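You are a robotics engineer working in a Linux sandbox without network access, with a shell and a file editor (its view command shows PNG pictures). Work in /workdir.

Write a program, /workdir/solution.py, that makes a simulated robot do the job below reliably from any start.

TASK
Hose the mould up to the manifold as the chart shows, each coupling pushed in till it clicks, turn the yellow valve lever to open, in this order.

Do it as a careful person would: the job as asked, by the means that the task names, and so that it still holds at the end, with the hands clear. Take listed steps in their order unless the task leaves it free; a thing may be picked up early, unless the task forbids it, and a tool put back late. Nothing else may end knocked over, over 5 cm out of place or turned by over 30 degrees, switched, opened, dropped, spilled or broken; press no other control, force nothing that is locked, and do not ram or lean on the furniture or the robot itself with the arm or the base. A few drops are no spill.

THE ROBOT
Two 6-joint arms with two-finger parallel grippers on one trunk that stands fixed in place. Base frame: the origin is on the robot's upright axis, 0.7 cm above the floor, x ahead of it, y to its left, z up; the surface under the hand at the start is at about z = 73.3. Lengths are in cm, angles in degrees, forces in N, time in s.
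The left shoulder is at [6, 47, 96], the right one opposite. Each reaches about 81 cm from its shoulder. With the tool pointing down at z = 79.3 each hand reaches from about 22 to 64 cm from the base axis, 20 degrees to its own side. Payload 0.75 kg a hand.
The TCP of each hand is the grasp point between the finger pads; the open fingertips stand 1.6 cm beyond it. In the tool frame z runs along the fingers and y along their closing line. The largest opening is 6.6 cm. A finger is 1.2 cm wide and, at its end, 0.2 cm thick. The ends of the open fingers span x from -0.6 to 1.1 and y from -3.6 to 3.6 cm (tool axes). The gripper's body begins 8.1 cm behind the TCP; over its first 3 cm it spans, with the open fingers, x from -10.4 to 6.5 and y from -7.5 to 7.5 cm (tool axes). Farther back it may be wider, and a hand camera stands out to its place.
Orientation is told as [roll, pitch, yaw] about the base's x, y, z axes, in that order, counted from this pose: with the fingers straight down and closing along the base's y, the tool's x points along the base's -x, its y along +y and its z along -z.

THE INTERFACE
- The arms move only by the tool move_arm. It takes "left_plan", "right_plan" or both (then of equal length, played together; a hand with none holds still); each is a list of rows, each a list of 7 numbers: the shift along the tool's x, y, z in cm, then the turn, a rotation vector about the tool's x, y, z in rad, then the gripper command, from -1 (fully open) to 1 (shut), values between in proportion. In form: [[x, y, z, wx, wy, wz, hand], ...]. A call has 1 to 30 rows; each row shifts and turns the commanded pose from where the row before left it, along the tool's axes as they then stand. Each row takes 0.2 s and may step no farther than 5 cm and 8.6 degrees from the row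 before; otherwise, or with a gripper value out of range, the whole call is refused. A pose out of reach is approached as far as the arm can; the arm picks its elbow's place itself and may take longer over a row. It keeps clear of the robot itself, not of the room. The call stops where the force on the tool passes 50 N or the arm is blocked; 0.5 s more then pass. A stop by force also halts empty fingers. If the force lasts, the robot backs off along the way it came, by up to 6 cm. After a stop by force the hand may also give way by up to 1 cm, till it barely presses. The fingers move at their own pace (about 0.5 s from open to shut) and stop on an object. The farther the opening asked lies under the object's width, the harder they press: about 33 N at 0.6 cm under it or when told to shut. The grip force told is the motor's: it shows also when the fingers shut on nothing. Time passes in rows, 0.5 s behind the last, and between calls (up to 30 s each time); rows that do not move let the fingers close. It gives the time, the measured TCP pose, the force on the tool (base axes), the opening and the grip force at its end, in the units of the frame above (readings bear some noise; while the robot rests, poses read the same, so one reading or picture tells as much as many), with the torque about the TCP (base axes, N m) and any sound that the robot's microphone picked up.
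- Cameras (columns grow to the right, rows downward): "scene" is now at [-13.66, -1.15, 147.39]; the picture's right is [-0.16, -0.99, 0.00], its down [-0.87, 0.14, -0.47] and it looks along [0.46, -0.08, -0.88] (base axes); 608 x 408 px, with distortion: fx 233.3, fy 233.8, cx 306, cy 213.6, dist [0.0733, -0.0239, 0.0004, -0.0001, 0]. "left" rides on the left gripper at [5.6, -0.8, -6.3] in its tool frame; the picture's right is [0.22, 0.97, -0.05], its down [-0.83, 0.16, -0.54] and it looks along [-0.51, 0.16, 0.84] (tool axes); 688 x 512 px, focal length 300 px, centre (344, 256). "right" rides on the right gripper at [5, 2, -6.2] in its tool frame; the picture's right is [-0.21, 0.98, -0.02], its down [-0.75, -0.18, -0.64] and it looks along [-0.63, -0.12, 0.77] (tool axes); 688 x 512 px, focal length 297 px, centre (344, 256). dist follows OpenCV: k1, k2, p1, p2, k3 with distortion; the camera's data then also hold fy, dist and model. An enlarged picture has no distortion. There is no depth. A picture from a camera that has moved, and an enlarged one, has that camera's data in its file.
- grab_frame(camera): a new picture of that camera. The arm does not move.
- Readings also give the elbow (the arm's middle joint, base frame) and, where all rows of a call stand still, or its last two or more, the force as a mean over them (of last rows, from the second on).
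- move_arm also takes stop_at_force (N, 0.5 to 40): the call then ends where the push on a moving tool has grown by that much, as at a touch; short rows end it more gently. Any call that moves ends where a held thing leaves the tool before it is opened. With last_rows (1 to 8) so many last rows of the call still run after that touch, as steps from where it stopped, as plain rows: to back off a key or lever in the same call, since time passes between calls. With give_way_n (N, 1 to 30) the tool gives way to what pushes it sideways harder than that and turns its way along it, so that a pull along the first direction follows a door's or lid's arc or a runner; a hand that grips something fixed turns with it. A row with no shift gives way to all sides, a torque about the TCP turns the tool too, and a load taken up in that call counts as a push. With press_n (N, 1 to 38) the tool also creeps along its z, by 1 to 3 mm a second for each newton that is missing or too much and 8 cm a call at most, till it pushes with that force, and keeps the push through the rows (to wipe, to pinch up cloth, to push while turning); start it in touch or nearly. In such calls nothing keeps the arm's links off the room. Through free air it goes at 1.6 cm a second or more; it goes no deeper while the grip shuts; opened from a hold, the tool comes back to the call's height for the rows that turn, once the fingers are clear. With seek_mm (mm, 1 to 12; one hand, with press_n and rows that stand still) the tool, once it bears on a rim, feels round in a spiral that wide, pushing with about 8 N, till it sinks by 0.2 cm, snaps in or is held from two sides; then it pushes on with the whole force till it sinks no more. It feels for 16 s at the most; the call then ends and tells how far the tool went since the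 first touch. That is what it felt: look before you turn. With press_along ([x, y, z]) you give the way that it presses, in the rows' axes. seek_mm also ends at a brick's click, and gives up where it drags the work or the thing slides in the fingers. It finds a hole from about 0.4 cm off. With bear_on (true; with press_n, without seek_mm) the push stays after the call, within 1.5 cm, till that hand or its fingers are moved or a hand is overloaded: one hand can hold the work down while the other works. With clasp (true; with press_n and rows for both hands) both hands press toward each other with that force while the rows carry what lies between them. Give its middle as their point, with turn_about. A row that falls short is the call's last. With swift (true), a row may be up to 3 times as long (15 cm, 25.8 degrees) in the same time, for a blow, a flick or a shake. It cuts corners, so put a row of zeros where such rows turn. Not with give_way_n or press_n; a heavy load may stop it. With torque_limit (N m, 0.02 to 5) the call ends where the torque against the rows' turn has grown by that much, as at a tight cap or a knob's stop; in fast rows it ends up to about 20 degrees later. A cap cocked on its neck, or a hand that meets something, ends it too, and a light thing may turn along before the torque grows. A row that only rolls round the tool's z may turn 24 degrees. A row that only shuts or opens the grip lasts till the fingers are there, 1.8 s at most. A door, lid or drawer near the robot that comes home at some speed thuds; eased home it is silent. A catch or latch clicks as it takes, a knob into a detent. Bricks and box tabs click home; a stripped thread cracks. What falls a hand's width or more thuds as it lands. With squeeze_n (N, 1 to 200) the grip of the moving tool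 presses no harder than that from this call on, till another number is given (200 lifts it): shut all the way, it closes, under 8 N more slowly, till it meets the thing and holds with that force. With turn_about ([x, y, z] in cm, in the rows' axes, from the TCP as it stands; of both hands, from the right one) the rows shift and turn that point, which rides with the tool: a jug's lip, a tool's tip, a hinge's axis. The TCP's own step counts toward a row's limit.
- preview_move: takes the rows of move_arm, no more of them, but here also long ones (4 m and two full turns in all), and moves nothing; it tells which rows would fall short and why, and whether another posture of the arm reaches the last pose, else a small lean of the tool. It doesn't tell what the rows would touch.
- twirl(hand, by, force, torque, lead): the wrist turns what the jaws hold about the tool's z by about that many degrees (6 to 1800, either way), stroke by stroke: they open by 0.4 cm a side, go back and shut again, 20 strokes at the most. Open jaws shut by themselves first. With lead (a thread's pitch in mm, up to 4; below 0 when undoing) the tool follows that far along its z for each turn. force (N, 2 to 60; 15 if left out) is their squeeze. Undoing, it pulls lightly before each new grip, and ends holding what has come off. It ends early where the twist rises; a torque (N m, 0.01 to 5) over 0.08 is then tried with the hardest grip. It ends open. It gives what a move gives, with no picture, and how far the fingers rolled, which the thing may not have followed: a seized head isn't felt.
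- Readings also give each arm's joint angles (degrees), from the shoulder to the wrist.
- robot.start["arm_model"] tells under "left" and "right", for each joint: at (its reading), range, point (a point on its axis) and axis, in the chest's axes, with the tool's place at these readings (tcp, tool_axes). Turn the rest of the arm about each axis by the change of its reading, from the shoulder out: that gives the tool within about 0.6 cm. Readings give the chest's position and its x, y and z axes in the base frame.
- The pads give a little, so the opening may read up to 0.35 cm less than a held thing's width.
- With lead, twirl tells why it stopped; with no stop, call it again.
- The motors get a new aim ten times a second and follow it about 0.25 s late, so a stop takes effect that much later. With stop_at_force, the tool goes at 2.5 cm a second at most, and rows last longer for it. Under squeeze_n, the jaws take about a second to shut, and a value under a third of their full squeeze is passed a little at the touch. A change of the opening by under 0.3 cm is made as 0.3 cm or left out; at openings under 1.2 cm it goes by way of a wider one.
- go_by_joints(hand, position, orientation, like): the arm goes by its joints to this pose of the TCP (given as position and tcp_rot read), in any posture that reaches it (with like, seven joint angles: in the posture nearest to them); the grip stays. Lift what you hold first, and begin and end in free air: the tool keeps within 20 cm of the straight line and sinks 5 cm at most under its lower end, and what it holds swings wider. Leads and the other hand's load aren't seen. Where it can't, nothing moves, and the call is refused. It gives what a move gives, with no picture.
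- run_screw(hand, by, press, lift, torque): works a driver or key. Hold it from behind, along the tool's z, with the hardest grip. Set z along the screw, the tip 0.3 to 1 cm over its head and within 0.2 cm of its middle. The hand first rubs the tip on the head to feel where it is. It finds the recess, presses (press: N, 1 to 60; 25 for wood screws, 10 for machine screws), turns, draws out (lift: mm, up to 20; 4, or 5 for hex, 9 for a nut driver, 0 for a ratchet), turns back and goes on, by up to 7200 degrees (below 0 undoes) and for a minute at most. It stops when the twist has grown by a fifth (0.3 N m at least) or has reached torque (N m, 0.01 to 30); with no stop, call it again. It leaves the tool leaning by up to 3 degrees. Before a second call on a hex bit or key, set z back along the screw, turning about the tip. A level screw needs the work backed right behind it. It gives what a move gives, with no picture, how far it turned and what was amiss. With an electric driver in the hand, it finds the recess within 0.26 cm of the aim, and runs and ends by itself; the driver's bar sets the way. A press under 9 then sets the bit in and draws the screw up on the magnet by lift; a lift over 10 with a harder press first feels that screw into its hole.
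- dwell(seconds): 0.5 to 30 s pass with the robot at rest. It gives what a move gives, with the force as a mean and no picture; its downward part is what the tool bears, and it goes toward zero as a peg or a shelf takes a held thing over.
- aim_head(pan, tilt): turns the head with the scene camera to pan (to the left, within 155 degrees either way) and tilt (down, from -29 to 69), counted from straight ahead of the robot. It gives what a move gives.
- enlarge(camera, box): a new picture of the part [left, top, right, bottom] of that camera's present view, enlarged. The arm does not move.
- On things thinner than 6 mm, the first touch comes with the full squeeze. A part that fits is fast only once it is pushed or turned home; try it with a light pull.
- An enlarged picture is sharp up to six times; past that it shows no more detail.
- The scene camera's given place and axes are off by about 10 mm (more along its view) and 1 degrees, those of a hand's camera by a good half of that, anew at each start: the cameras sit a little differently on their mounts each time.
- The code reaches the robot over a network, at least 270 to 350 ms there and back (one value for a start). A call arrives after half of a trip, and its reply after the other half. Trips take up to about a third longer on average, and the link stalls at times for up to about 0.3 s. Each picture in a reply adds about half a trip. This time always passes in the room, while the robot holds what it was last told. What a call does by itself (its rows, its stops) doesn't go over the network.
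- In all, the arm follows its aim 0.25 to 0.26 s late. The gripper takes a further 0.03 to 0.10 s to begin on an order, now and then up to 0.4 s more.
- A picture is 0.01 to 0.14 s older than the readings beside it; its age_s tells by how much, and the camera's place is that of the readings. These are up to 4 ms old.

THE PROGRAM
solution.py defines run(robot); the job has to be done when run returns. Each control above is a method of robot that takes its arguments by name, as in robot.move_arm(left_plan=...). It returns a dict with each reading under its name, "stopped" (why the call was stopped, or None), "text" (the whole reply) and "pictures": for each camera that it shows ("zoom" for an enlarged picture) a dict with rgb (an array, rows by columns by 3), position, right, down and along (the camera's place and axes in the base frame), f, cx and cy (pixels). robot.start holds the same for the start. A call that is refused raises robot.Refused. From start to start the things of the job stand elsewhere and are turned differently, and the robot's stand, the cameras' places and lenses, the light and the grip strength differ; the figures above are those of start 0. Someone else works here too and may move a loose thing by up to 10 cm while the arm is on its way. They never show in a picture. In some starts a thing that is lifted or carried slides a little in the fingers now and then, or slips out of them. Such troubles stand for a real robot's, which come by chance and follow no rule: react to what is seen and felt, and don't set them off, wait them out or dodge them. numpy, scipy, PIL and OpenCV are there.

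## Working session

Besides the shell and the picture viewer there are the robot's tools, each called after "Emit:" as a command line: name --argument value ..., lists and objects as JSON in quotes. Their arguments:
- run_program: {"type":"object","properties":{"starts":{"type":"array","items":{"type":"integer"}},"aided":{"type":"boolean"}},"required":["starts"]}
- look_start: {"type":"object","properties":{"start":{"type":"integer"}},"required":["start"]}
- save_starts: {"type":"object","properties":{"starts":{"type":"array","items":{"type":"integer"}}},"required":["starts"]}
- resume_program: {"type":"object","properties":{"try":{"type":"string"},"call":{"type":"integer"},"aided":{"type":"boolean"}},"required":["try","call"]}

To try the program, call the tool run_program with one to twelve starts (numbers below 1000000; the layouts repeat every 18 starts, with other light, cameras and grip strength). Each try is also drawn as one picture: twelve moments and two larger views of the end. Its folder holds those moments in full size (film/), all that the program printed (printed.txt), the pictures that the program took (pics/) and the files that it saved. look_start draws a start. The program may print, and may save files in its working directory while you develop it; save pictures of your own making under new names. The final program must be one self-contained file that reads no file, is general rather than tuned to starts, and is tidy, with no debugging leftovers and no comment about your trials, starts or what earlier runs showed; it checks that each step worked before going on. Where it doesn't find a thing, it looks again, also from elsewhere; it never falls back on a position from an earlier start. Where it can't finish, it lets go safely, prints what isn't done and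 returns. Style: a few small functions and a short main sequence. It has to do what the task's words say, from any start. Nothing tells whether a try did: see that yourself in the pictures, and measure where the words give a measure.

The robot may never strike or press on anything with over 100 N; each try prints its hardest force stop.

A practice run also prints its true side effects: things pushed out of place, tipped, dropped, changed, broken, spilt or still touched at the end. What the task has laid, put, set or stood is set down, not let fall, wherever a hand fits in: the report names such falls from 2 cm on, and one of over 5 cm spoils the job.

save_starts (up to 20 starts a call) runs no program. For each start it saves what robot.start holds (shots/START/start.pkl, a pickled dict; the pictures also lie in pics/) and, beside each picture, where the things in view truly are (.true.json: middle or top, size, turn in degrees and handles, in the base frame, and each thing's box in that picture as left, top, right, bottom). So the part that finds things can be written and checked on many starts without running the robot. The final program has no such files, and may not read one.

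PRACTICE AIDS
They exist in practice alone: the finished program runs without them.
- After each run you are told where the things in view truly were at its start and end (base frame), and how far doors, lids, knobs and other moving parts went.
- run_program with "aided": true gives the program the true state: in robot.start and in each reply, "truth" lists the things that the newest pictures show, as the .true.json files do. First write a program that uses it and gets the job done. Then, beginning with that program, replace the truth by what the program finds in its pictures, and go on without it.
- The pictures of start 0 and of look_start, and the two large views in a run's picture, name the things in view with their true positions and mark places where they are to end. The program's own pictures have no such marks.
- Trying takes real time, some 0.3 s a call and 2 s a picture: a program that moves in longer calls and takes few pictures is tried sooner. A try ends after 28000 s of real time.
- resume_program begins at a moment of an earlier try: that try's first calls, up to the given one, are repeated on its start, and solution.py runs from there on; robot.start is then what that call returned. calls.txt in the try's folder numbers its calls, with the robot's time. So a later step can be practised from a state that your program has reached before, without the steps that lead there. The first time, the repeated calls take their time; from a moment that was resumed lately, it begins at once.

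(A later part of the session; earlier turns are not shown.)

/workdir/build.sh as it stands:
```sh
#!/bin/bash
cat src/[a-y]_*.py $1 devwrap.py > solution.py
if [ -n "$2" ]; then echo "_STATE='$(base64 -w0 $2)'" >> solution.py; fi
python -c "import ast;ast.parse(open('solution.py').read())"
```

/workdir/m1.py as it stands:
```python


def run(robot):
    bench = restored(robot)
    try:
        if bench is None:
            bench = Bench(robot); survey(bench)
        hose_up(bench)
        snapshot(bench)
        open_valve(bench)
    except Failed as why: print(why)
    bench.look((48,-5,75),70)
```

```bash
cd /workdir && ./build.sh m1.py && cp -r src tmp/src_v59 && wc -l solution.py
```

```text
1567 solution.py
```

Emit:
run_program --starts '[216,219,220,229,232,233,237,247,248,250,251,266]' --aided true

```text
start 216: the program ran to its end; ended at 836 s after 438 calls; force stops 0; side effects: none; picture: runs/059_start216/film.png
truly, at the start (base frame, cm): black hose middle [27.0, 6.3, 73.8]; black coupling middle [27.6, 19.1, 74.2], turned -30.0 degrees; black coupling middle [40.2, 7.9, 74.2], turned -59.0 degrees; red hose middle [38.7, -10.9, 73.8]; red coupling middle [49.0, -1.0, 74.2], turned -100.0 degrees; red coupling middle [51.0, -21.9, 74.2], turned -91.0 degrees; blue hose middle [31.9, -35.3, 73.8]; blue coupling middle [41.1, -28.0, 74.2], turned -96.0 degrees; blue coupling middle [43.8, -43.8, 74.2], turned -102.0 degrees; yellow valve lever middle [54.1, 10.2, 83.3], turned to 0.0 degrees (shut 0.0, open 90.0); steel mould middle [63.0, -14.8, 78.6], turned -66.0 degrees
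truly, at the end (base frame, cm): black hose middle [45.6, -22.6, 77.1]; black coupling middle [53.7, -15.9, 78.8], turned -67.0 degrees; black coupling middle [56.1, -21.0, 78.9], turned -66.0 degrees; red hose middle [48.6, -8.6, 79.4]; red coupling middle [49.6, 11.6, 78.9], turned -82.0 degrees; red coupling middle [58.4, -26.0, 78.9], turned -68.0 degrees; blue hose middle [40.9, -4.7, 77.4]; blue coupling middle [51.5, -10.7, 78.8], turned 114.0 degrees; blue coupling middle [50.2, 5.3, 78.9], turned 96.0 degrees; yellow valve lever middle [59.0, 6.2, 83.3], turned to 89.2 degrees (shut 0.0, open 90.0)
truly, parts that move: yellow valve lever turns from 0 (shut) to 90 (open) degrees: 0 at the start, 0 to 89.2 on the way, 89.2 at the end

start 219: the program ran to its end; ended at 775 s after 435 calls; force stops 0; side effects: none; picture: runs/059_start219/film.png
truly, at the start (base frame, cm): black hose middle [28.5, 33.6, 73.7]; black coupling middle [36.5, 26.2, 74.1], turned -157.0 degrees; black coupling middle [31.7, 23.6, 74.1], turned -137.0 degrees; red hose middle [25.4, -1.6, 73.7]; red coupling middle [34.0, 7.6, 74.1], turned -97.0 degrees; red coupling middle [38.6, -4.8, 74.1], turned -53.0 degrees; blue hose middle [26.8, -23.5, 73.7]; blue coupling middle [35.9, -23.3, 74.1], turned -131.0 degrees; blue coupling middle [37.9, -28.5, 74.1], turned -87.0 degrees; yellow valve lever middle [51.6, 15.5, 83.2], turned to 0.0 degrees (shut 0.0, open 90.0); steel mould middle [57.0, -9.2, 78.5], turned -79.0 degrees
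truly, at the end (base frame, cm): black hose middle [38.5, -13.3, 76.7]; black coupling middle [47.8, -8.2, 78.8], turned -79.0 degrees; black coupling middle [48.9, -13.7, 78.8], turned -78.0 degrees; red hose middle [42.1, -1.0, 78.9]; red coupling middle [47.5, 17.8, 78.8], turned -95.0 degrees; red coupling middle [49.9, -19.2, 78.8], turned -80.0 degrees; blue hose middle [36.5, 4.1, 76.8]; blue coupling middle [46.8, 11.5, 78.8], turned -96.0 degrees; blue coupling middle [46.7, -2.8, 78.8], turned -78.0 degrees; yellow valve lever middle [55.6, 10.5, 83.2], turned to 90.0 degrees (shut 0.0, open 90.0)
truly, parts that move: yellow valve lever turns from 0 (shut) to 90 (open) degrees: 0 at the start, 0 to 90 on the way, 90 at the end

start 220: the program ran to its end; ended at 661 s after 365 calls; force stops 0; side effects: none; picture: runs/059_start220/film.png
truly, at the start (base frame, cm): black hose middle [31.2, 11.1, 74.6]; black coupling middle [42.5, 17.0, 74.9], turned -89.0 degrees; black coupling middle [40.1, 2.1, 74.9], turned -108.0 degrees; red hose middle [30.8, -18.4, 74.5]; red coupling middle [41.4, -5.0, 74.9], turned -70.0 degrees; red coupling middle [42.2, -25.7, 74.9], turned -67.0 degrees; blue hose middle [27.8, -25.3, 74.8]; blue coupling middle [40.3, -20.1, 74.9], turned -97.0 degrees; blue coupling middle [35.9, -35.5, 74.9], turned -111.0 degrees; yellow valve lever middle [52.6, 3.2, 84.0], turned to 0.0 degrees (shut 0.0, open 90.0); steel mould middle [56.8, -22.1, 79.3], turned -77.0 degrees
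truly, at the end (base frame, cm): black hose middle [38.3, -26.6, 78.1]; black coupling middle [47.6, -21.4, 79.6], turned -77.0 degrees; black coupling middle [48.9, -26.9, 79.6], turned -76.0 degrees; red hose middle [42.5, -14.9, 81.6]; red coupling middle [48.2, 4.7, 79.6], turned 97.0 degrees; red coupling middle [50.2, -32.2, 79.7], turned -79.0 degrees; blue hose middle [43.4, -12.9, 80.1]; blue coupling middle [46.3, -15.9, 79.6], turned -78.0 degrees; blue coupling middle [48.6, -1.6, 79.6], turned 95.0 degrees; yellow valve lever middle [57.4, -0.9, 84.0], turned to 90.0 degrees (shut 0.0, open 90.0); red tape gun middle [35.1, 76.1, 76.9], turned 9.0 degrees
truly, parts that move: yellow valve lever turns from 0 (shut) to 90 (open) degrees: 0 at the start, 0 to 90 on the way, 90 at the end

start 229: the program ran to its end; ended at 813 s after 430 calls; force stops 0; side effects: none; picture: runs/059_start229/film.png
truly, at the start (base frame, cm): black hose middle [30.4, 10.6, 74.3]; black coupling middle [40.0, 17.3, 74.7], turned -77.0 degrees; black coupling middle [41.3, 7.6, 74.7], turned -81.0 degrees; red hose middle [25.6, -14.1, 74.3]; red coupling middle [37.5, -6.9, 74.7], turned -114.0 degrees; red coupling middle [35.8, -26.7, 74.7], turned -100.0 degrees; blue hose middle [25.1, -39.6, 74.3]; blue coupling middle [38.6, -36.4, 74.7], turned -101.0 degrees; blue coupling middle [32.4, -45.9, 74.7], turned -82.0 degrees; yellow valve lever middle [50.2, -0.1, 83.7], turned to 0.0 degrees (shut 0.0, open 90.0); steel mould middle [51.8, -23.7, 79.1], turned -63.0 degrees
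truly, at the end (base frame, cm): black hose middle [34.4, -31.6, 77.7]; black coupling middle [42.6, -25.2, 79.3], turned -65.0 degrees; black coupling middle [45.2, -30.2, 79.3], turned -63.0 degrees; red hose middle [40.6, -17.7, 80.1]; red coupling middle [45.9, 1.9, 79.4], turned -89.0 degrees; red coupling middle [47.7, -35.1, 79.4], turned -65.0 degrees; blue hose middle [32.9, -12.9, 79.2]; blue coupling middle [40.1, -20.2, 79.3], turned 118.0 degrees; blue coupling middle [45.7, -4.5, 79.3], turned -89.0 degrees; yellow valve lever middle [54.6, -4.6, 83.7], turned to 90.0 degrees (shut 0.0, open 90.0); red tape gun middle [39.5, 74.1, 76.7], turned 4.0 degrees
truly, parts that move: yellow valve lever turns from 0 (shut) to 90 (open) degrees: 0 at the start, 0 to 90 on the way, 90 at the end

start 232: the program ran to its end; ended at 703 s after 370 calls; force stops 0; side effects: none; picture: runs/059_start232/film.png
truly, at the start (base frame, cm): black hose middle [27.6, 9.9, 75.0]; black coupling middle [38.2, 16.3, 75.3], turned -77.0 degrees; black coupling middle [37.4, 7.2, 75.3], turned -72.0 degrees; red hose middle [31.1, -14.2, 74.9]; red coupling middle [39.3, -0.7, 75.3], turned -75.0 degrees; red coupling middle [44.9, -21.9, 75.3], turned -75.0 degrees; blue hose middle [31.3, -39.4, 75.0]; blue coupling middle [36.0, -27.6, 75.3], turned -53.0 degrees; blue coupling middle [40.7, -35.4, 75.3], turned -22.0 degrees; yellow valve lever middle [49.9, 4.7, 84.4], turned to 0.0 degrees (shut 0.0, open 90.0); steel mould middle [58.3, -20.1, 79.7], turned -105.0 degrees
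truly, at the end (base frame, cm): black hose middle [39.9, -15.0, 78.3]; black coupling middle [50.5, -15.0, 80.0], turned -106.0 degrees; black coupling middle [49.0, -20.5, 80.0], turned -104.0 degrees; red hose middle [37.0, -9.3, 78.6]; red coupling middle [45.4, 6.2, 80.0], turned -84.0 degrees; red coupling middle [47.6, -25.9, 80.1], turned -105.0 degrees; blue hose middle [38.9, -6.2, 77.5]; blue coupling middle [46.0, -0.1, 80.0], turned -85.0 degrees; blue coupling middle [52.0, -9.7, 80.0], turned -104.0 degrees; yellow valve lever middle [54.8, 0.6, 84.4], turned to 90.0 degrees (shut 0.0, open 90.0); red tape gun middle [31.5, 77.3, 77.3], turned 10.0 degrees
truly, parts that move: yellow valve lever turns from 0 (shut) to 90 (open) degrees: 0 at the start, 0 to 90 on the way, 90 at the end

start 233: the program ran to its end; ended at 694 s after 376 calls; force stops 0; side effects: none; picture: runs/059_start233/film.png
truly, at the start (base frame, cm): black hose middle [24.8, 21.0, 75.0]; black coupling middle [35.9, 21.2, 75.3], turned -113.0 degrees; black coupling middle [33.9, 17.3, 75.3], turned -83.0 degrees; red hose middle [34.0, -13.9, 74.9]; red coupling middle [39.5, 2.5, 75.3], turned -56.0 degrees; red coupling middle [47.9, -19.2, 75.3], turned -56.0 degrees; blue hose middle [33.1, -40.1, 75.0]; blue coupling middle [41.1, -32.3, 75.3], turned -77.0 degrees; blue coupling middle [44.4, -38.5, 75.3], turned -50.0 degrees; yellow valve lever middle [50.5, 8.9, 84.4], turned to 0.0 degrees (shut 0.0, open 90.0); steel mould middle [61.3, -13.1, 79.7], turned -118.0 degrees
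truly, at the end (base frame, cm): black hose middle [44.7, -4.3, 77.4]; black coupling middle [54.8, -6.5, 80.0], turned -118.0 degrees; black coupling middle [52.1, -11.5, 80.0], turned -117.0 degrees; red hose middle [37.9, -1.1, 77.7]; red coupling middle [46.4, 11.3, 80.0], turned -96.0 degrees; red coupling middle [49.6, -16.5, 80.0], turned -118.0 degrees; blue hose middle [42.0, 0.8, 78.0]; blue coupling middle [45.7, 4.9, 80.0], turned -95.0 degrees; blue coupling middle [57.3, -1.6, 80.0], turned -115.0 degrees; yellow valve lever middle [54.5, 4.0, 84.4], turned to 90.0 degrees (shut 0.0, open 90.0)
truly, parts that move: yellow valve lever turns from 0 (shut) to 90 (open) degrees: 0 at the start, 0 to 90 on the way, 90 at the end

start 237: the program ran to its end; ended at 884 s after 481 calls; force stops 0; side effects: none; picture: runs/059_start237/film.png
truly, at the start (base frame, cm): black hose middle [28.6, 33.7, 73.7]; black coupling middle [36.5, 26.3, 74.1], turned -157.0 degrees; black coupling middle [31.8, 23.6, 74.1], turned -138.0 degrees; red hose middle [25.4, -1.6, 73.7]; red coupling middle [34.0, 7.6, 74.1], turned -97.0 degrees; red coupling middle [38.6, -4.8, 74.1], turned -53.0 degrees; blue hose middle [26.9, -23.5, 73.7]; blue coupling middle [36.2, -23.1, 74.1], turned -129.0 degrees; blue coupling middle [37.8, -28.5, 74.1], turned -87.0 degrees; yellow valve lever middle [51.6, 15.5, 83.2], turned to 0.0 degrees (shut 0.0, open 90.0); steel mould middle [57.0, -9.2, 78.5], turned -79.0 degrees
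truly, at the end (base frame, cm): black hose middle [38.4, -13.3, 76.7]; black coupling middle [47.8, -8.2, 78.8], turned -79.0 degrees; black coupling middle [48.8, -13.8, 78.7], turned -78.0 degrees; red hose middle [42.1, -1.0, 78.9]; red coupling middle [47.5, 17.8, 78.8], turned -95.0 degrees; red coupling middle [50.0, -19.2, 78.8], turned -80.0 degrees; blue hose middle [36.5, 4.1, 76.7]; blue coupling middle [46.8, 11.5, 78.8], turned -96.0 degrees; blue coupling middle [46.7, -2.7, 78.8], turned -78.0 degrees; yellow valve lever middle [55.6, 10.5, 83.2], turned to 90.0 degrees (shut 0.0, open 90.0)
truly, parts that move: yellow valve lever turns from 0 (shut) to 90 (open) degrees: 0 at the start, 0 to 90 on the way, 90 at the end

start 247: the program ran to its end; ended at 781 s after 417 calls; force stops 0; side effects: none; picture: runs/059_start247/film.png
truly, at the start (base frame, cm): black hose middle [30.4, 10.5, 74.3]; black coupling middle [40.0, 17.4, 74.7], turned -78.0 degrees; black coupling middle [41.4, 7.6, 74.7], turned -79.0 degrees; red hose middle [25.6, -14.3, 74.3]; red coupling middle [37.5, -7.0, 74.7], turned -113.0 degrees; red coupling middle [35.9, -26.6, 74.7], turned -98.0 degrees; blue hose middle [25.3, -39.5, 74.3]; blue coupling middle [38.6, -36.4, 74.7], turned -101.0 degrees; blue coupling middle [33.0, -46.4, 74.7], turned -89.0 degrees; yellow valve lever middle [50.2, -0.1, 83.7], turned to 0.0 degrees (shut 0.0, open 90.0); steel mould middle [51.8, -23.7, 79.1], turned -63.0 degrees
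truly, at the end (base frame, cm): black hose middle [34.4, -31.6, 77.8]; black coupling middle [42.7, -25.2, 79.3], turned -64.0 degrees; black coupling middle [45.2, -30.2, 79.3], turned -62.0 degrees; red hose middle [40.7, -17.7, 80.0]; red coupling middle [45.9, 1.9, 79.4], turned -89.0 degrees; red coupling middle [47.8, -35.2, 79.4], turned -63.0 degrees; blue hose middle [33.1, -13.4, 79.4]; blue coupling middle [40.2, -20.2, 79.4], turned 117.0 degrees; blue coupling middle [45.8, -4.5, 79.3], turned -89.0 degrees; yellow valve lever middle [54.6, -4.6, 83.7], turned to 90.0 degrees (shut 0.0, open 90.0); red tape gun middle [39.5, 74.1, 76.7], turned 4.0 degrees
truly, parts that move: yellow valve lever turns from 0 (shut) to 90 (open) degrees: 0 at the start, 0 to 90 on the way, 90 at the end

start 248: the program ran to its end; ended at 785 s after 434 calls; force stops 0; side effects: none; picture: runs/059_start248/film.png
truly, at the start (base frame, cm): black hose middle [24.3, 27.1, 74.4]; black coupling middle [36.9, 25.0, 74.7], turned -121.0 degrees; black coupling middle [28.0, 16.6, 74.7], turned -127.0 degrees; red hose middle [29.8, 0.3, 74.3]; red coupling middle [38.8, 15.5, 74.7], turned -61.0 degrees; red coupling middle [41.5, -6.0, 74.7], turned -57.0 degrees; blue hose middle [28.1, -35.2, 74.4]; blue coupling middle [38.8, -34.7, 74.7], turned -129.0 degrees; blue coupling middle [36.7, -44.7, 74.7], turned -109.0 degrees; yellow valve lever middle [49.3, 8.0, 83.8], turned to 0.0 degrees (shut 0.0, open 90.0); steel mould middle [55.0, -17.0, 79.1], turned -103.0 degrees
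truly, at the end (base frame, cm): black hose middle [36.4, -12.9, 77.3]; black coupling middle [46.9, -12.2, 79.4], turned -105.0 degrees; black coupling middle [45.7, -17.8, 79.4], turned -102.0 degrees; red hose middle [35.7, -5.7, 78.4]; red coupling middle [45.1, 10.1, 79.4], turned -91.0 degrees; red coupling middle [44.4, -23.2, 79.4], turned -103.0 degrees; blue hose middle [36.2, -1.7, 76.9]; blue coupling middle [44.9, 3.7, 79.4], turned -92.0 degrees; blue coupling middle [48.3, -6.9, 79.4], turned -102.0 degrees; yellow valve lever middle [53.7, 3.4, 83.8], turned to 90.0 degrees (shut 0.0, open 90.0)
truly, parts that move: yellow valve lever turns from 0 (shut) to 90 (open) degrees: 0 at the start, 0 to 90 on the way, 90 at the end
Port 1: the blue coupling was not gripped.
Port 1: the blue coupling was not gripped.

start 250: the program ran to its end; ended at 597 s after 324 calls; force stops 0; side effects: none; picture: runs/059_start250/film.png
truly, at the start (base frame, cm): black hose middle [21.9, 10.5, 75.0]; black coupling middle [31.3, 18.4, 75.3], turned -69.0 degrees; black coupling middle [31.6, 10.0, 75.3], turned -57.0 degrees; red hose middle [20.6, -16.5, 75.0]; red coupling middle [28.7, -0.6, 75.3], turned -66.0 degrees; red coupling middle [33.2, -26.6, 75.3], turned -97.0 degrees; blue hose middle [19.6, -40.3, 75.0]; blue coupling middle [27.4, -30.8, 75.3], turned -68.0 degrees; blue coupling middle [28.1, -36.9, 75.3], turned -26.0 degrees; yellow valve lever middle [45.4, -0.7, 84.4], turned to 0.0 degrees (shut 0.0, open 90.0); steel mould middle [52.9, -26.8, 79.7], turned -112.0 degrees
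truly, at the end (base frame, cm): black hose middle [35.7, -20.0, 78.5]; black coupling middle [43.6, -26.0, 80.0], turned -114.0 degrees; black coupling middle [45.6, -20.9, 80.0], turned -110.0 degrees; red hose middle [31.8, -15.4, 78.6]; red coupling middle [40.9, 0.8, 80.0], turned -85.0 degrees; red coupling middle [41.6, -31.3, 80.0], turned -112.0 degrees; blue hose middle [34.5, -11.7, 77.8]; blue coupling middle [41.5, -5.5, 80.0], turned -86.0 degrees; blue coupling middle [47.8, -15.7, 80.0], turned -111.0 degrees; yellow valve lever middle [50.2, -4.8, 84.4], turned to 90.0 degrees (shut 0.0, open 90.0); red tape gun middle [26.9, 71.9, 77.3], turned 10.0 degrees
truly, parts that move: yellow valve lever turns from 0 (shut) to 90 (open) degrees: 0 at the start, 0 to 90 on the way, 90 at the end
Port 3: the black coupling is not where it was seen.

start 251: the program ran to its end; ended at 723 s after 396 calls; force stops 0; side effects: none; picture: runs/059_start251/film.png
truly, at the start (base frame, cm): black hose middle [24.9, 20.9, 75.0]; black coupling middle [36.3, 21.1, 75.3], turned -110.0 degrees; black coupling middle [33.6, 17.4, 75.3], turned -81.0 degrees; red hose middle [34.1, -14.0, 74.9]; red coupling middle [39.4, 2.6, 75.3], turned -55.0 degrees; red coupling middle [47.8, -19.2, 75.3], turned -54.0 degrees; blue hose middle [33.1, -40.1, 75.0]; blue coupling middle [41.1, -32.3, 75.3], turned -77.0 degrees; blue coupling middle [44.3, -38.5, 75.3], turned -51.0 degrees; yellow valve lever middle [50.5, 8.9, 84.4], turned to 0.0 degrees (shut 0.0, open 90.0); steel mould middle [61.3, -13.2, 79.7], turned -118.0 degrees
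truly, at the end (base frame, cm): black hose middle [44.6, -4.3, 77.4]; black coupling middle [54.7, -6.5, 80.0], turned -118.0 degrees; black coupling middle [52.1, -11.5, 80.0], turned -117.0 degrees; red hose middle [37.8, -1.2, 77.8]; red coupling middle [46.4, 11.2, 80.0], turned -96.0 degrees; red coupling middle [49.5, -16.5, 80.0], turned -116.0 degrees; blue hose middle [42.0, 0.6, 78.0]; blue coupling middle [45.6, 4.9, 80.0], turned -95.0 degrees; blue coupling middle [57.3, -1.6, 80.0], turned -115.0 degrees; yellow valve lever middle [54.5, 4.0, 84.4], turned to 90.0 degrees (shut 0.0, open 90.0)
truly, parts that move: yellow valve lever turns from 0 (shut) to 90 (open) degrees: 0 at the start, 0 to 90 on the way, 90 at the end
Port 1: the coupling did not click in port 1.

start 266: the program ran to its end; ended at 657 s after 363 calls; force stops 0; side effects: none; picture: runs/059_start266/film.png
truly, at the start (base frame, cm): black hose middle [24.4, 27.1, 74.4]; black coupling middle [36.9, 25.0, 74.7], turned -121.0 degrees; black coupling middle [28.0, 16.5, 74.7], turned -129.0 degrees; red hose middle [29.8, 0.3, 74.3]; red coupling middle [38.9, 15.5, 74.7], turned -61.0 degrees; red coupling middle [41.5, -6.0, 74.7], turned -57.0 degrees; blue hose middle [28.0, -35.1, 74.4]; blue coupling middle [38.6, -34.7, 74.7], turned -131.0 degrees; blue coupling middle [36.7, -44.6, 74.7], turned -109.0 degrees; yellow valve lever middle [49.3, 8.0, 83.8], turned to 0.0 degrees (shut 0.0, open 90.0); steel mould middle [55.0, -17.0, 79.1], turned -103.0 degrees
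truly, at the end (base frame, cm): black hose middle [36.4, -12.7, 77.4]; black coupling middle [47.0, -12.3, 79.4], turned -104.0 degrees; black coupling middle [45.6, -17.8, 79.4], turned -102.0 degrees; red hose middle [35.7, -5.8, 78.5]; red coupling middle [45.1, 10.1, 79.4], turned -91.0 degrees; red coupling middle [44.5, -23.2, 79.5], turned -103.0 degrees; blue hose middle [36.2, -1.6, 76.9]; blue coupling middle [44.9, 3.7, 79.4], turned -92.0 degrees; blue coupling middle [48.2, -6.9, 79.4], turned -101.0 degrees; yellow valve lever middle [53.7, 3.4, 83.8], turned to 90.0 degrees (shut 0.0, open 90.0)
truly, parts that move: yellow valve lever turns from 0 (shut) to 90 (open) degrees: 0 at the start, 0 to 90 on the way, 90 at the end
```

Emit:
look_start --start 6

```text
time: 0.0
left_position: [25.89, 13.02, 111.01]
left_tcp_rot: [0.8, 0.4, -0.3]
left_wrist_force: [0.4, -0.5, -0.5]
left_torque: [0.04, -0.02, -0.02]
left_opening: 6.6
left_grasp_force: 0.1
left_joint angles: [59.7, 8.5, 0.0, 69.6, 0.0, 102.8, 59.4]
left_elbow: [11.21, 38.09, 124.8]
right_position: [27.12, -9.85, 109.55]
right_tcp_rot: [-0.7, 0.5, 0.2]
right_wrist_force: [0.1, 0.8, 0.4]
right_torque: [-0.05, 0.01, 0.0]
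right_opening: 6.6
right_grasp_force: 0.0
right_joint angles: [60.3, 15.3, 0.0, 62.8, 0.2, 102.7, 60.0]
right_elbow: [12.81, -35.11, 123.39]
chest position: [-0.01, -0.0, 96.01]
chest axes: [[1.0, -0.0003, 0.0], [0.0003, 1.0, 0.0], [0.0, 0.0, 1.0]]
head pan, tilt: [-14.1, 49.7]
pictures: runs/060_start6/pics/000_scene.png, runs/060_start6/pics/000_right.png, runs/060_start6/pics/000_left.png
```

```bash
cd /workdir && python su.py 59 | sed 's/@[0-9]* [1-4RETFLO]* [lr][01].[0-9] t[0-9]* F[1-3][0-9] |/./g'; ls runs | grep -E '^054' ; ls shots | tr '\n' ' '; cat tab.py | head -30
```

```text
059_start216 @47 shift black r t28 | . . @137 shift red r t28 | @157 RET l1.0 t16 h18 F20 | @190 shift blue r t16 | @213 FLO l0.8 t16 h10 runs9/3 F12 | @260 TUG blue r t22 op0.61 | . @308 TUG red r t22 op0.64 | @322 TUG red r t10 op0.58 | . @380 lever [90, 1]
059_start219 @47 shift black l t10 | . @101 shift black l t22 | . . @190 shift red r t22 | @210 shift blue r t28 | . @268 TUG blue r t-2 | . @315 shift red l t-2 | . @370 lever [88, 1]
059_start220 . . @135 TUG red r t22 op0.62 | . . . @256 TUG red r t16 op0.65 | . @307 lever [87, 0]
059_start229 @41 shift black r t22 | . . @136 RET r0.8 t16 h19 F24 | . @206 TUG blue r t10 op0.67 | @220 TUG blue l t10 op0.0 | @234 TUG blue l t22 op0.69 | @248 shift blue r t-2 | @268 TUG blue l t22 op0.16 | . @317 TUG red r t-2 op0.69 | @331 TUG red r t-2 op0.6 | . @384 lever [90, 0]
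059_start232 . . . . . @214 TUG red r t22 op0.65 | @228 TUG red r t22 op0.65 | @245 TUG red r t28 op0.68 | @259 TUG red r t-2 op0.65 | . @309 lever [91, -1]
059_start233 @47 shift black l t28 | . @99 shift black l t28 dn3 [ 0.1 -0.2 0.5] | @123 TUG black r t22 op0.63 | . @169 TUG red l t28 op0.6 | . . . . @320 lever [87, -1]
059_start237 @47 shift black l t4 | . @101 shift black l t22 | . . @194 shift red r t16 | @214 shift blue r t28 | . @268 TUG blue r t22 op0.59 | @285 1 r1.0 t16 h31 F24 | @319 TUG red r t-2 op0.58 | @333 TUG red l t-2 op0.59 | @349 TUG red l t4 op0.58 | @363 shift red l t16 | . @421 lever [87, 1]
059_start247 @41 shift black r t22 | . . . . @209 TUG blue r t-2 op0.62 | @223 TUG blue l t28 op0.62 | @237 TUG blue l t22 op0.62 | @251 shift blue r t4 | @271 TUG blue r t10 op0.0 | . @322 TUG red r t-2 op0.59 | . @374 lever [89, -1]
059_start248 @47 shift black l t10 | . @101 shift black l t22 | . @154 RET l1.0 t16 h23 F28 | @189 shift red r t22 | . @245 1 r1.0 t16 dn5 [0.2 0.5 0.7] op3.38 STOP FAIL coupling was not gripped | @270 1 r1.0 t16 dn5 [ 0. -0.9 -0.2] op3.44 FAIL coupling was not gripped | @295 TUG blue r t-2 op0.56 | . . @381 lever [87, 1]
059_start250 @47 3 r0.4 t22 FAIL is not where it was seen | . . . . . . @272 lever [90, 0]
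059_start251 @47 shift black l t28 | . @101 shift black l t28 dn3 [ 0.2 -0.3 0.5] | . @162 TUG red l t22 op0.65 | . . @247 1 r1.0 t16 F72 FAIL did not click in port 1 | @295 ? F24 | . @351 lever [87, 0]
059_start266 @47 shift black l t10 | . @100 shift black l t22 | . . @186 shift red r t22 | . . . @311 lever [87, 0]
054_start108
054_start109
054_start110
054_start111
054_start112
054_start113
054_start114
054_start115
054_start116
054_start117
054_start118
054_start119
0 1 10 11 12 13 14 15 16 17 18 19 2 3 4 5 6 7 8 9 import json,sys
for s in sys.argv[1:]:
    T={}
    for c in ['scene','left','right']:
        for t in json.load(open(f'shots/{s}/pics/000_{c}.true.json'))['things']:
            T[(t['name'],tuple(t['centre']))]=t
    o=[]
    for (n,c),t in sorted(T.items()):
        if 'coupling' in n: o.append(f"{n[:3]} {c[0]:.0f},{c[1]:.0f},{c[2]:.1f} {t['yaw']+90:.0f}")
        elif 'lever' in n: o.append(f"LEV piv {t['pivot']} h {t['handles']} now {t['now']}")
        elif 'mould' in n: o.append(f"MOULD {c} {t['size']} yaw {t['yaw']+90}")
        elif 'hose' not in n: o.append(str(t))
    print(s,' | '.join(o))
```

View /workdir/runs/060_start6/pics/000_scene.png

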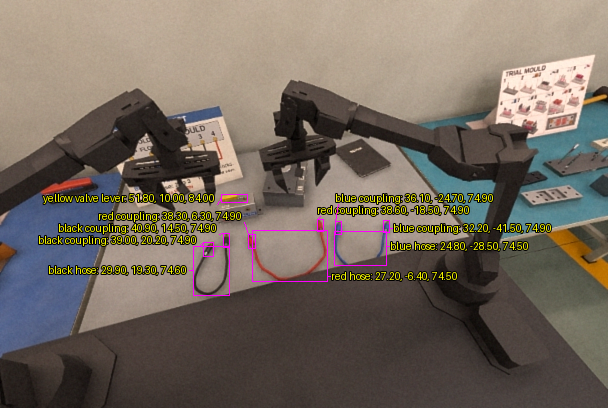

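View /workdir/runs/054_start114/film.png

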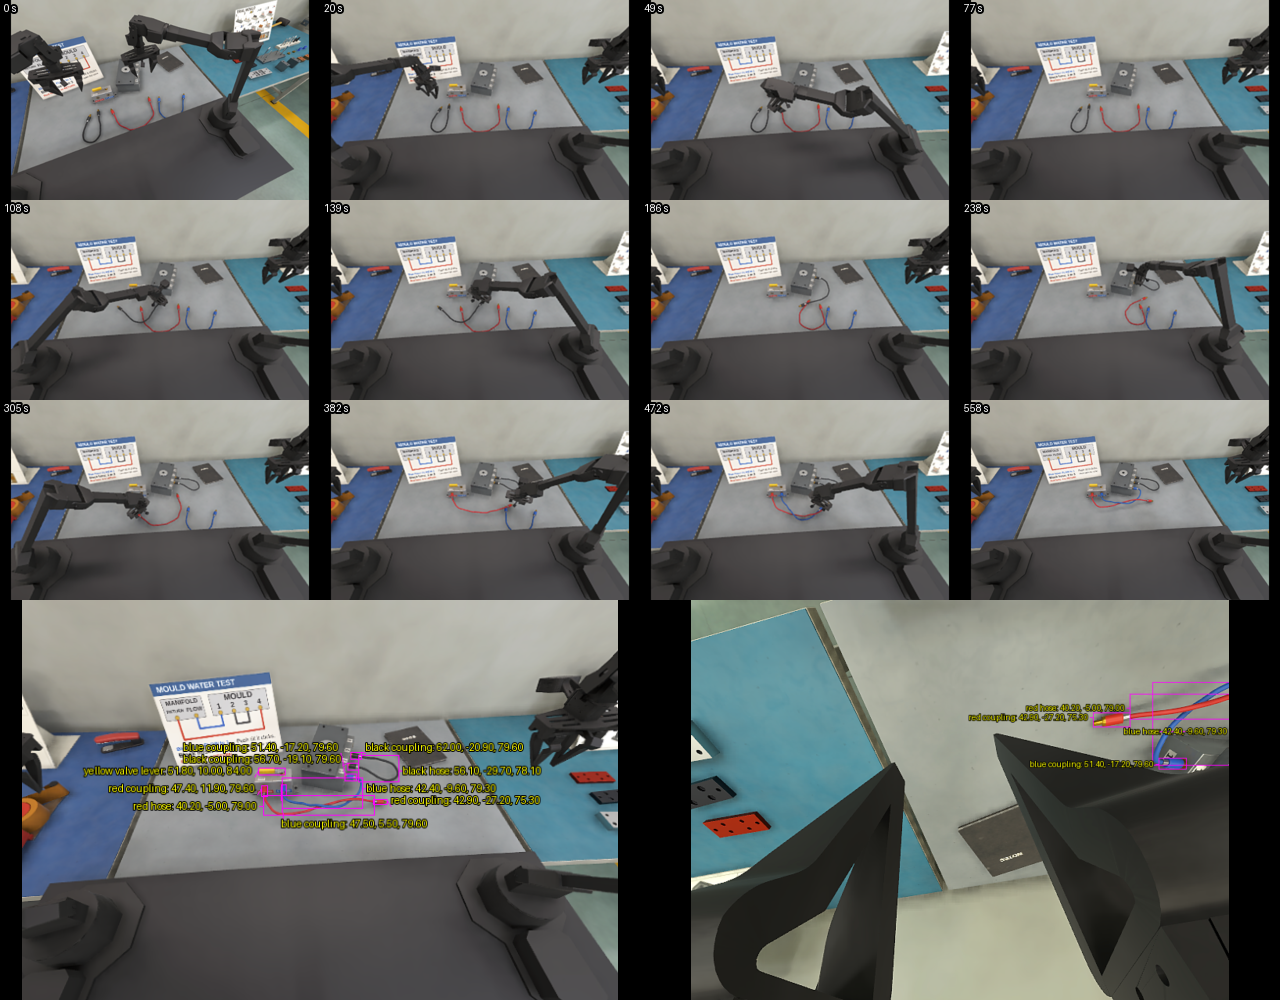

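```bash
cd /workdir && python tab.py 0 1 2 3 4 5 6 7 8 9 10 11 12 13 14 15 16 17 | cut -c1-420; cat shots/6/pics/000_scene.true.json | head -c 2500
```

```text
0 bla 28,19,74.2 60 | bla 40,8,74.2 32 | blu 41,-28,74.2 -5 | blu 44,-44,74.2 -9 | red 49,-1,74.2 -10 | red 51,-22,74.2 0 | MOULD (63.0, -14.8, 78.6) [26.0, 15.0, 10.6] yaw 24.0 | LEV piv [54.5, 5.7, 82.6] h [[54.0, 11.1, 83.4]] now 0.0
1 bla 47,16,74.1 7 | bla 48,25,74.1 0 | blu 34,-31,74.1 -71 | blu 44,-24,74.1 -81 | red 40,-18,74.1 -36 | red 45,10,74.1 -8 | LEV piv [55.5, 6.2, 82.5] h [[55.3, 11.6, 83.3]] now 0.0
2 bla 43,23,75.4 33 | bla 48,11,75.4 23 | blu 36,-35,75.4 38 | blu 45,-45,75.4 42 | red 32,-23,75.4 -25 | red 39,5,75.4 10 | MOULD (59.0, -26.0, 79.8) [26.0, 15.0, 10.6] yaw -9.0 | LEV piv [52.7, -4.3, 83.8] h [[53.1, 1.1, 84.6]] now 0.0
3 bla 32,24,74.1 -48 | bla 37,26,74.1 -65 | blu 36,-23,74.1 -40 | blu 38,-29,74.1 -1 | red 34,7,74.1 -10 | red 38,-5,74.1 39 | MOULD (57.0, -9.2, 78.5) [26.0, 15.0, 10.6] yaw 11.0 | LEV piv [51.1, 11.0, 82.4] h [[51.7, 16.4, 83.2]] now 0.0
4 bla 40,2,74.9 -20 | bla 43,17,74.9 2 | blu 36,-36,74.9 -18 | blu 40,-20,74.9 -8 | red 41,-5,74.9 17 | red 42,-26,74.9 23 | LEV piv [53.0, -1.2, 83.3] h [[52.6, 4.1, 84.1]] now 0.0
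5 bla 38,18,74.9 -35 | bla 44,31,74.9 -19 | blu 43,-34,74.9 -7 | blu 44,-26,75.0 -35 | red 35,4,74.9 22 | red 40,-20,74.9 10 | MOULD (62.3, -11.4, 79.3) [26.0, 15.0, 10.6] yaw 35.0 | LEV piv [46.5, 2.3, 83.3] h [[46.5, 7.7, 84.1]] now 0.0
6 bla 39,20,74.9 -29 | bla 41,14,74.9 -4 | blu 32,-42,74.9 -38 | blu 36,-25,74.9 -28 | red 38,6,74.9 11 | red 39,-18,74.9 -7 | LEV piv [51.8, 5.6, 83.3] h [[51.8, 11.0, 84.1]] now 0.0
7 bla 57,7,74.4 -6 | bla 57,17,74.4 -12 | blu 27,-23,74.5 47 | blu 39,-36,74.4 28 | red 32,-8,74.4 28 | red 42,-27,74.4 28 | LEV piv [51.9, -4.5, 82.8] h [[51.7, 0.9, 83.6]] now 0.0
8 bla 41,23,74.2 -7 | bla 42,36,74.2 17 | blu 42,-25,74.2 17 | blu 50,-40,74.2 5 | red 36,9,74.2 15 | red 42,-9,74.2 37 | MOULD (59.8, -13.0, 78.6) [26.0, 15.0, 10.6] yaw -55.0 | LEV piv [53.0, 8.7, 82.6] h [[52.4, 14.1, 83.4]] now 0.0
9 bla 47,20,75.5 -4 | bla 49,12,75.5 2 | blu 36,-39,75.5 -57 | blu 48,-22,75.5 -23 | red 31,-12,75.5 -34 | red 43,9,75.5 -17 | MOULD (64.5, -23.1, 79.9) [26.0, 15.0, 10.6] yaw 10.0 | LEV piv [54.6, -3.6, 83.8] h [[55.2, 1.8, 84.6]] now 0.0
10 bla 37,21,74.8 29 | bla 39,1,74.8 -18 | blu 38,-35,74.8 52 | blu 50,-47,74.8 37 | red 42,12,74.8 11 | red 44,-20,74.8 -33 | MOULD (64.2, -17.2, 79.2) [26.0, 15.0, 10.6] yaw 50.0 | LEV piv [51.4, 1.0, 83.2] h [[51.2, 6.4, 84.0]] now 0.0
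11 bla 36,13,74.2 -36 | bla 40,18,74.2 -53 | blu 37,-34,74.2 -40 | blu 40,-22,74.2 -51 | red 39,-10,74.2 4 | red 40,4,74.2 -42 | MOULD (59.5, -13.5, 78.6) [26.0, 15.0, 10.6] yaw 43.0 | LEV piv [54.3, 7.6, 82.6] h [[54.2, 13.0, 83.4]] now 0.0
12 bla 50,20,75.8 -15 | bla 53,18,75.8 19 | blu 42,-16,75.8 2 | blu 43,-26,75.8 18 | red 38,-22,75.8 -7 | red 39,3,75.8 9 | MOULD (56.9, -23.5, 80.2) [26.0, 15.0, 10.6] yaw -25.0 | LEV piv [53.5, -1.2, 84.1] h [[54.1, 4.1, 84.9]] now 0.0
13 bla 40,17,74.7 11 | bla 41,8,74.7 10 | blu 33,-46,74.7 4 | blu 39,-36,74.7 -11 | red 36,-27,74.7 -8 | red 38,-7,74.7 -23 | MOULD (51.8, -23.7, 79.1) [26.0, 15.0, 10.6] yaw 27.0 | LEV piv [50.2, -4.5, 83.0] h [[50.3, 0.9, 83.8]] now 0.0
14 bla 28,16,74.7 -39 | bla 37,25,74.7 -29 | blu 37,-45,74.7 -18 | blu 39,-35,74.7 -39 | red 39,16,74.7 29 | red 42,-6,74.7 33 | MOULD (55.0, -17.0, 79.1) [26.0, 15.0, 10.6] yaw -13.0 | LEV piv [49.2, 3.6, 83.1] h [[49.4, 9.0, 83.9]] now 0.0
15 bla 45,39,74.1 33 | bla 49,30,74.1 34 | blu 35,-12,74.1 30 | blu 46,-28,74.1 11 | red 35,-5,74.1 -2 | red 39,14,74.1 -19 | MOULD (60.9, -9.7, 78.5) [26.0, 15.0, 10.6] yaw 58.0 | LEV piv [52.3, 10.4, 82.4] h [[52.8, 15.8, 83.2]] now 0.0
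16 bla 38,7,75.3 16 | bla 38,16,75.3 9 | blu 36,-28,75.3 37 | blu 41,-35,75.3 65 | red 39,-1,75.3 15 | red 45,-22,75.3 15 | MOULD (58.3, -20.1, 79.7) [26.0, 15.0, 10.6] yaw -15.0 | LEV piv [50.3, 0.2, 83.7] h [[49.9, 5.6, 84.5]] now 0.0
17 bla 33,18,75.3 12 | bla 36,21,75.3 -18 | blu 41,-32,75.3 14 | blu 44,-38,75.3 39 | red 39,3,75.3 37 | red 48,-19,75.3 36 | MOULD (61.3, -13.1, 79.7) [26.0, 15.0, 10.6] yaw -28.0 | LEV piv [50.0, 4.4, 83.7] h [[50.6, 9.8, 84.5]] now 0.0
{"time_s": 0.0, "things": [{"name": "black hose", "centre": [29.9, 19.3, 74.6], "corners": [[36.9, 21.4, 74.9], [25.4, 23.6, 74.4], [24.2, 17.6, 74.4], [38.5, 14.7, 74.9]], "top_z": 74.9, "box": [193, 246, 229, 295]}, {"name": "black coupling", "centre": [39.0, 20.2, 74.9], "size": [1.8, 1.8, 5.2], "yaw": -119.0, "tilt": 90, "foot_top_z": [73.9, 75.9], "box": [203, 242, 213, 256]}, {"name": "black coupling", "centre": [40.9, 14.5, 74.9], "size": [1.8, 1.8, 5.2], "yaw": -94.0, "tilt": 90, "foot_top_z": [74.0, 75.8], "box": [223, 233, 229, 247]}, {"name": "red hose", "centre": [27.2, -6.4, 74.5], "corners": [[36.2, -18.2, 74.9], [35.9, 5.8, 74.9], [23.2, 0.1, 74.4], [26.6, -16.7, 74.4]], "top_z": 74.9, "box": [252, 230, 327, 281]}, {"name": "red coupling", "centre": [38.3, 6.3, 74.9], "size": [1.8, 1.8, 5.2], "yaw": -79.0, "tilt": 90, "foot_top_z": [74.0, 75.8], "box": [248, 234, 255, 248]}, {"name": "red coupling", "centre": [38.6, -18.5, 74.9], "size": [1.8, 1.8, 5.2], "yaw": -97.0, "tilt": 90, "foot_top_z": [74.0, 75.8], "box": [317, 219, 323, 231]}, {"name": "blue hose", "centre": [24.8, -28.5, 74.5], "corners": [[34.0, -23.6, 74.9], [20.9, -23.2, 74.4], [19.8, -31.6, 74.4], [30.4, -40.0, 74.9]], "top_z": 74.9, "box": [334, 231, 386, 265]}, {"name": "blue coupling", "centre": [36.1, -24.7, 74.9], "size":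 [1.8, 1.8, 5.2], "yaw": -118.0, "tilt": 90, "foot_top_z": [74.0, 75.9], "box": [335, 221, 341, 234]}, {"name": "blue coupling", "centre": [32.2, -41.5, 74.9], "size": [1.8, 1.8, 5.2], "yaw": -128.0, "tilt": 90, "foot_top_z": [74.0, 75.8], "box": [383, 220, 389, 232]}, {"name": "yellow valve lever", "centre": [51.8, 10.0, 84.0], "handles": [[51.8, 11.0, 84.1]], "moves": "turns", "axis": [0.0, 0.0, -1.0], "pivot": [51.8, 5.6, 83.3], "now": 0.0, "shut_open": [0.0, 90.0], "box": [221, 194, 247, 202]}]}
```

```bash
cd /workdir && ls -lt --time-style=+%d-%H:%M e?.py m?.py | awk '{print $6,$7,$5}'; grep -l -i "mould" e?.py m?.py; for f in m[2-9].py; do echo "== $f"; head -c 420 $f; echo; done
```

```text
05-06:25 m9.py 299
05-02:12 m1.py 269
05-02:05 m8.py 836
05-00:43 m7.py 1203
05-00:07 m6.py 1748
04-23:51 m5.py 1197
04-21:33 m4.py 1332
04-19:59 m3.py 1130
04-18:40 m2.py 269
04-17:42 e9.py 946
04-17:38 e8.py 613
04-17:33 e7.py 1108
04-17:29 e6.py 807
04-17:21 e5.py 2697
04-17:18 e4.py 1373
04-17:02 e3.py 1636
04-16:57 e2.py 1464
04-16:49 e1.py 1763
e3.py
e4.py
e5.py
m3.py
m4.py
m5.py
m6.py
== m2.py

def run(robot):
    bench=restored(robot)
    if bench is None:
        bench=Bench(robot); survey(bench)
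    snapshot(bench)
    for arm in bench.arms:
        arm.go_home(); arm.move(rest=3); note('still',arm.pose_at(arm.angles()-arm.offsets))
    open_valve(bench)

== m3.py

def run(robot):
    bench=restored(robot); L,R=bench.arms; M=bench.blocks['mould']
    def tr():
        v=bench.look(M[:3,3],40); p,h=fit(v,M,SHAPES['mould'].outline,1.2,(2,2,.02,.1,.1,6)); print('seen',six(inv(M)@p),h.mean())
    tr()
    at={R:lambda x,z: M@frame((x,10.3,z-.5),pitch=-25), L:lambda x,z: M@frame((13,13,3.6),yaw=-90)@frame((x,0,z),pitch=-50)}
    way={R:M[:3,:3]@(.92,.38,0),L:M[:3,:3]@(.4,-.92,0)}
 
== m4.py

ATTEMPTS=6
def run(robot):
    bench=restored(robot); L,R=bench.arms; M=bench.blocks['mould']; Q=M[:3,:3]; a=R
    def tr():
        v=bench.look(M[:3,3],45); p=find_block(v,'mould',M@frame((1,0,0),yaw=-5),3,1); print('seen',p is not None and six(inv(M)@p))
    NAIL=(0.05,0,-1.4); Y,Z=10,0
    at=lambda p,t: M@frame(p,pitch=-t)@frame(np.negative(NAIL))
    t=16; a.jaws=0; a.move(at((-4,Y,14),t),at((-4,Y,Z+1),t)); a.
== m5.py

def run(robot):
    bench=restored(robot); L,R=bench.arms; M=bench.blocks['mould']; Q=M[:3,:3]; a=R; S=np.array([-1,1,-1])
    at=lambda y,z: M@frame((1.2,y,z),yaw=-90)@frame(pitch=-20)@frame(-FINGERTIP)
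    print(a.spare(at(12,0)))
    a.jaws=0; a.move(at(17,16),at(17,1)); a.lead=np.zeros(6); a.ease(at(14,.5),learn=1); a.ease(at(11.5,.5))
    def show(t): print(t,a.reply['time'],place(inv(M)@a.pose(),FINGERTIP),(-Q
== m6.py


def run(robot):
    bench=restored(robot); L,R=bench.arms; M=bench.blocks['mould']; Q=M[:3,:3]
    def inplane(a,tip): return frame(tip,0,-85 if a is L else -26,heading(pointing(tip,tip-a.shoulder)))@frame(yaw=-90*(a is L))@frame(-FINGERTIP)
    PL,PR=inplane(L,place(M,(5.8,11.7,3.5))),inplane(R,place(M,(0,10.2,1)))
    def got(a): return -Q.T@a['wrist_force']
    def show(a): return f"{place(inv(M)@a.pose(),FINGER
== m7.py


def run(robot):
    bench=restored(robot); L,R=bench.arms; a=R; grip=GRIPS[16]; a.jaws=1.7
    lag=lambda: np.degrees(a.joints(a.aim)+a.offsets-a.angles())
    for name,roll,start,yaw in (('3',18,-3,0),('1',30,-1.4,0),('3',0,-3,60)):
        port=raised(bench.port(name),8)@frame(yaw=yaw); at=lambda d: port@frame((d-TIP,0,0),roll)@inv(grip)
        tip=lambda: place(inv(port)@a.pose()@grip,(TIP,0,0))
        a.move(
== m8.py


def push_home(bench, arm, name, grip):
    port = bench.port(name)
    start, entered = inv(port) @ arm.pose(), tip_in(bench, arm, name, grip)[0]
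    for i in range(24):
        force, roll = PLAN(i)
        advance = tip_in(bench, arm, name, grip)[0] - entered
        with suppress(Stopped):
            arm.press(port @ frame((advance, 0, 0), roll) @ start, port[:3, 3], force * port[:3, 0])
        note('push', fo
== m9.py


def run(robot):
    bench = restored(robot)
    try:
        if bench is None:
            bench = Bench(robot); survey(bench)
        bench.clicks={"3":24,"2":24}; hose_up(bench)
        snapshot(bench)
        open_valve(bench)
    except Failed as why: print(why)
    bench.look((48,-5,75),70)
```

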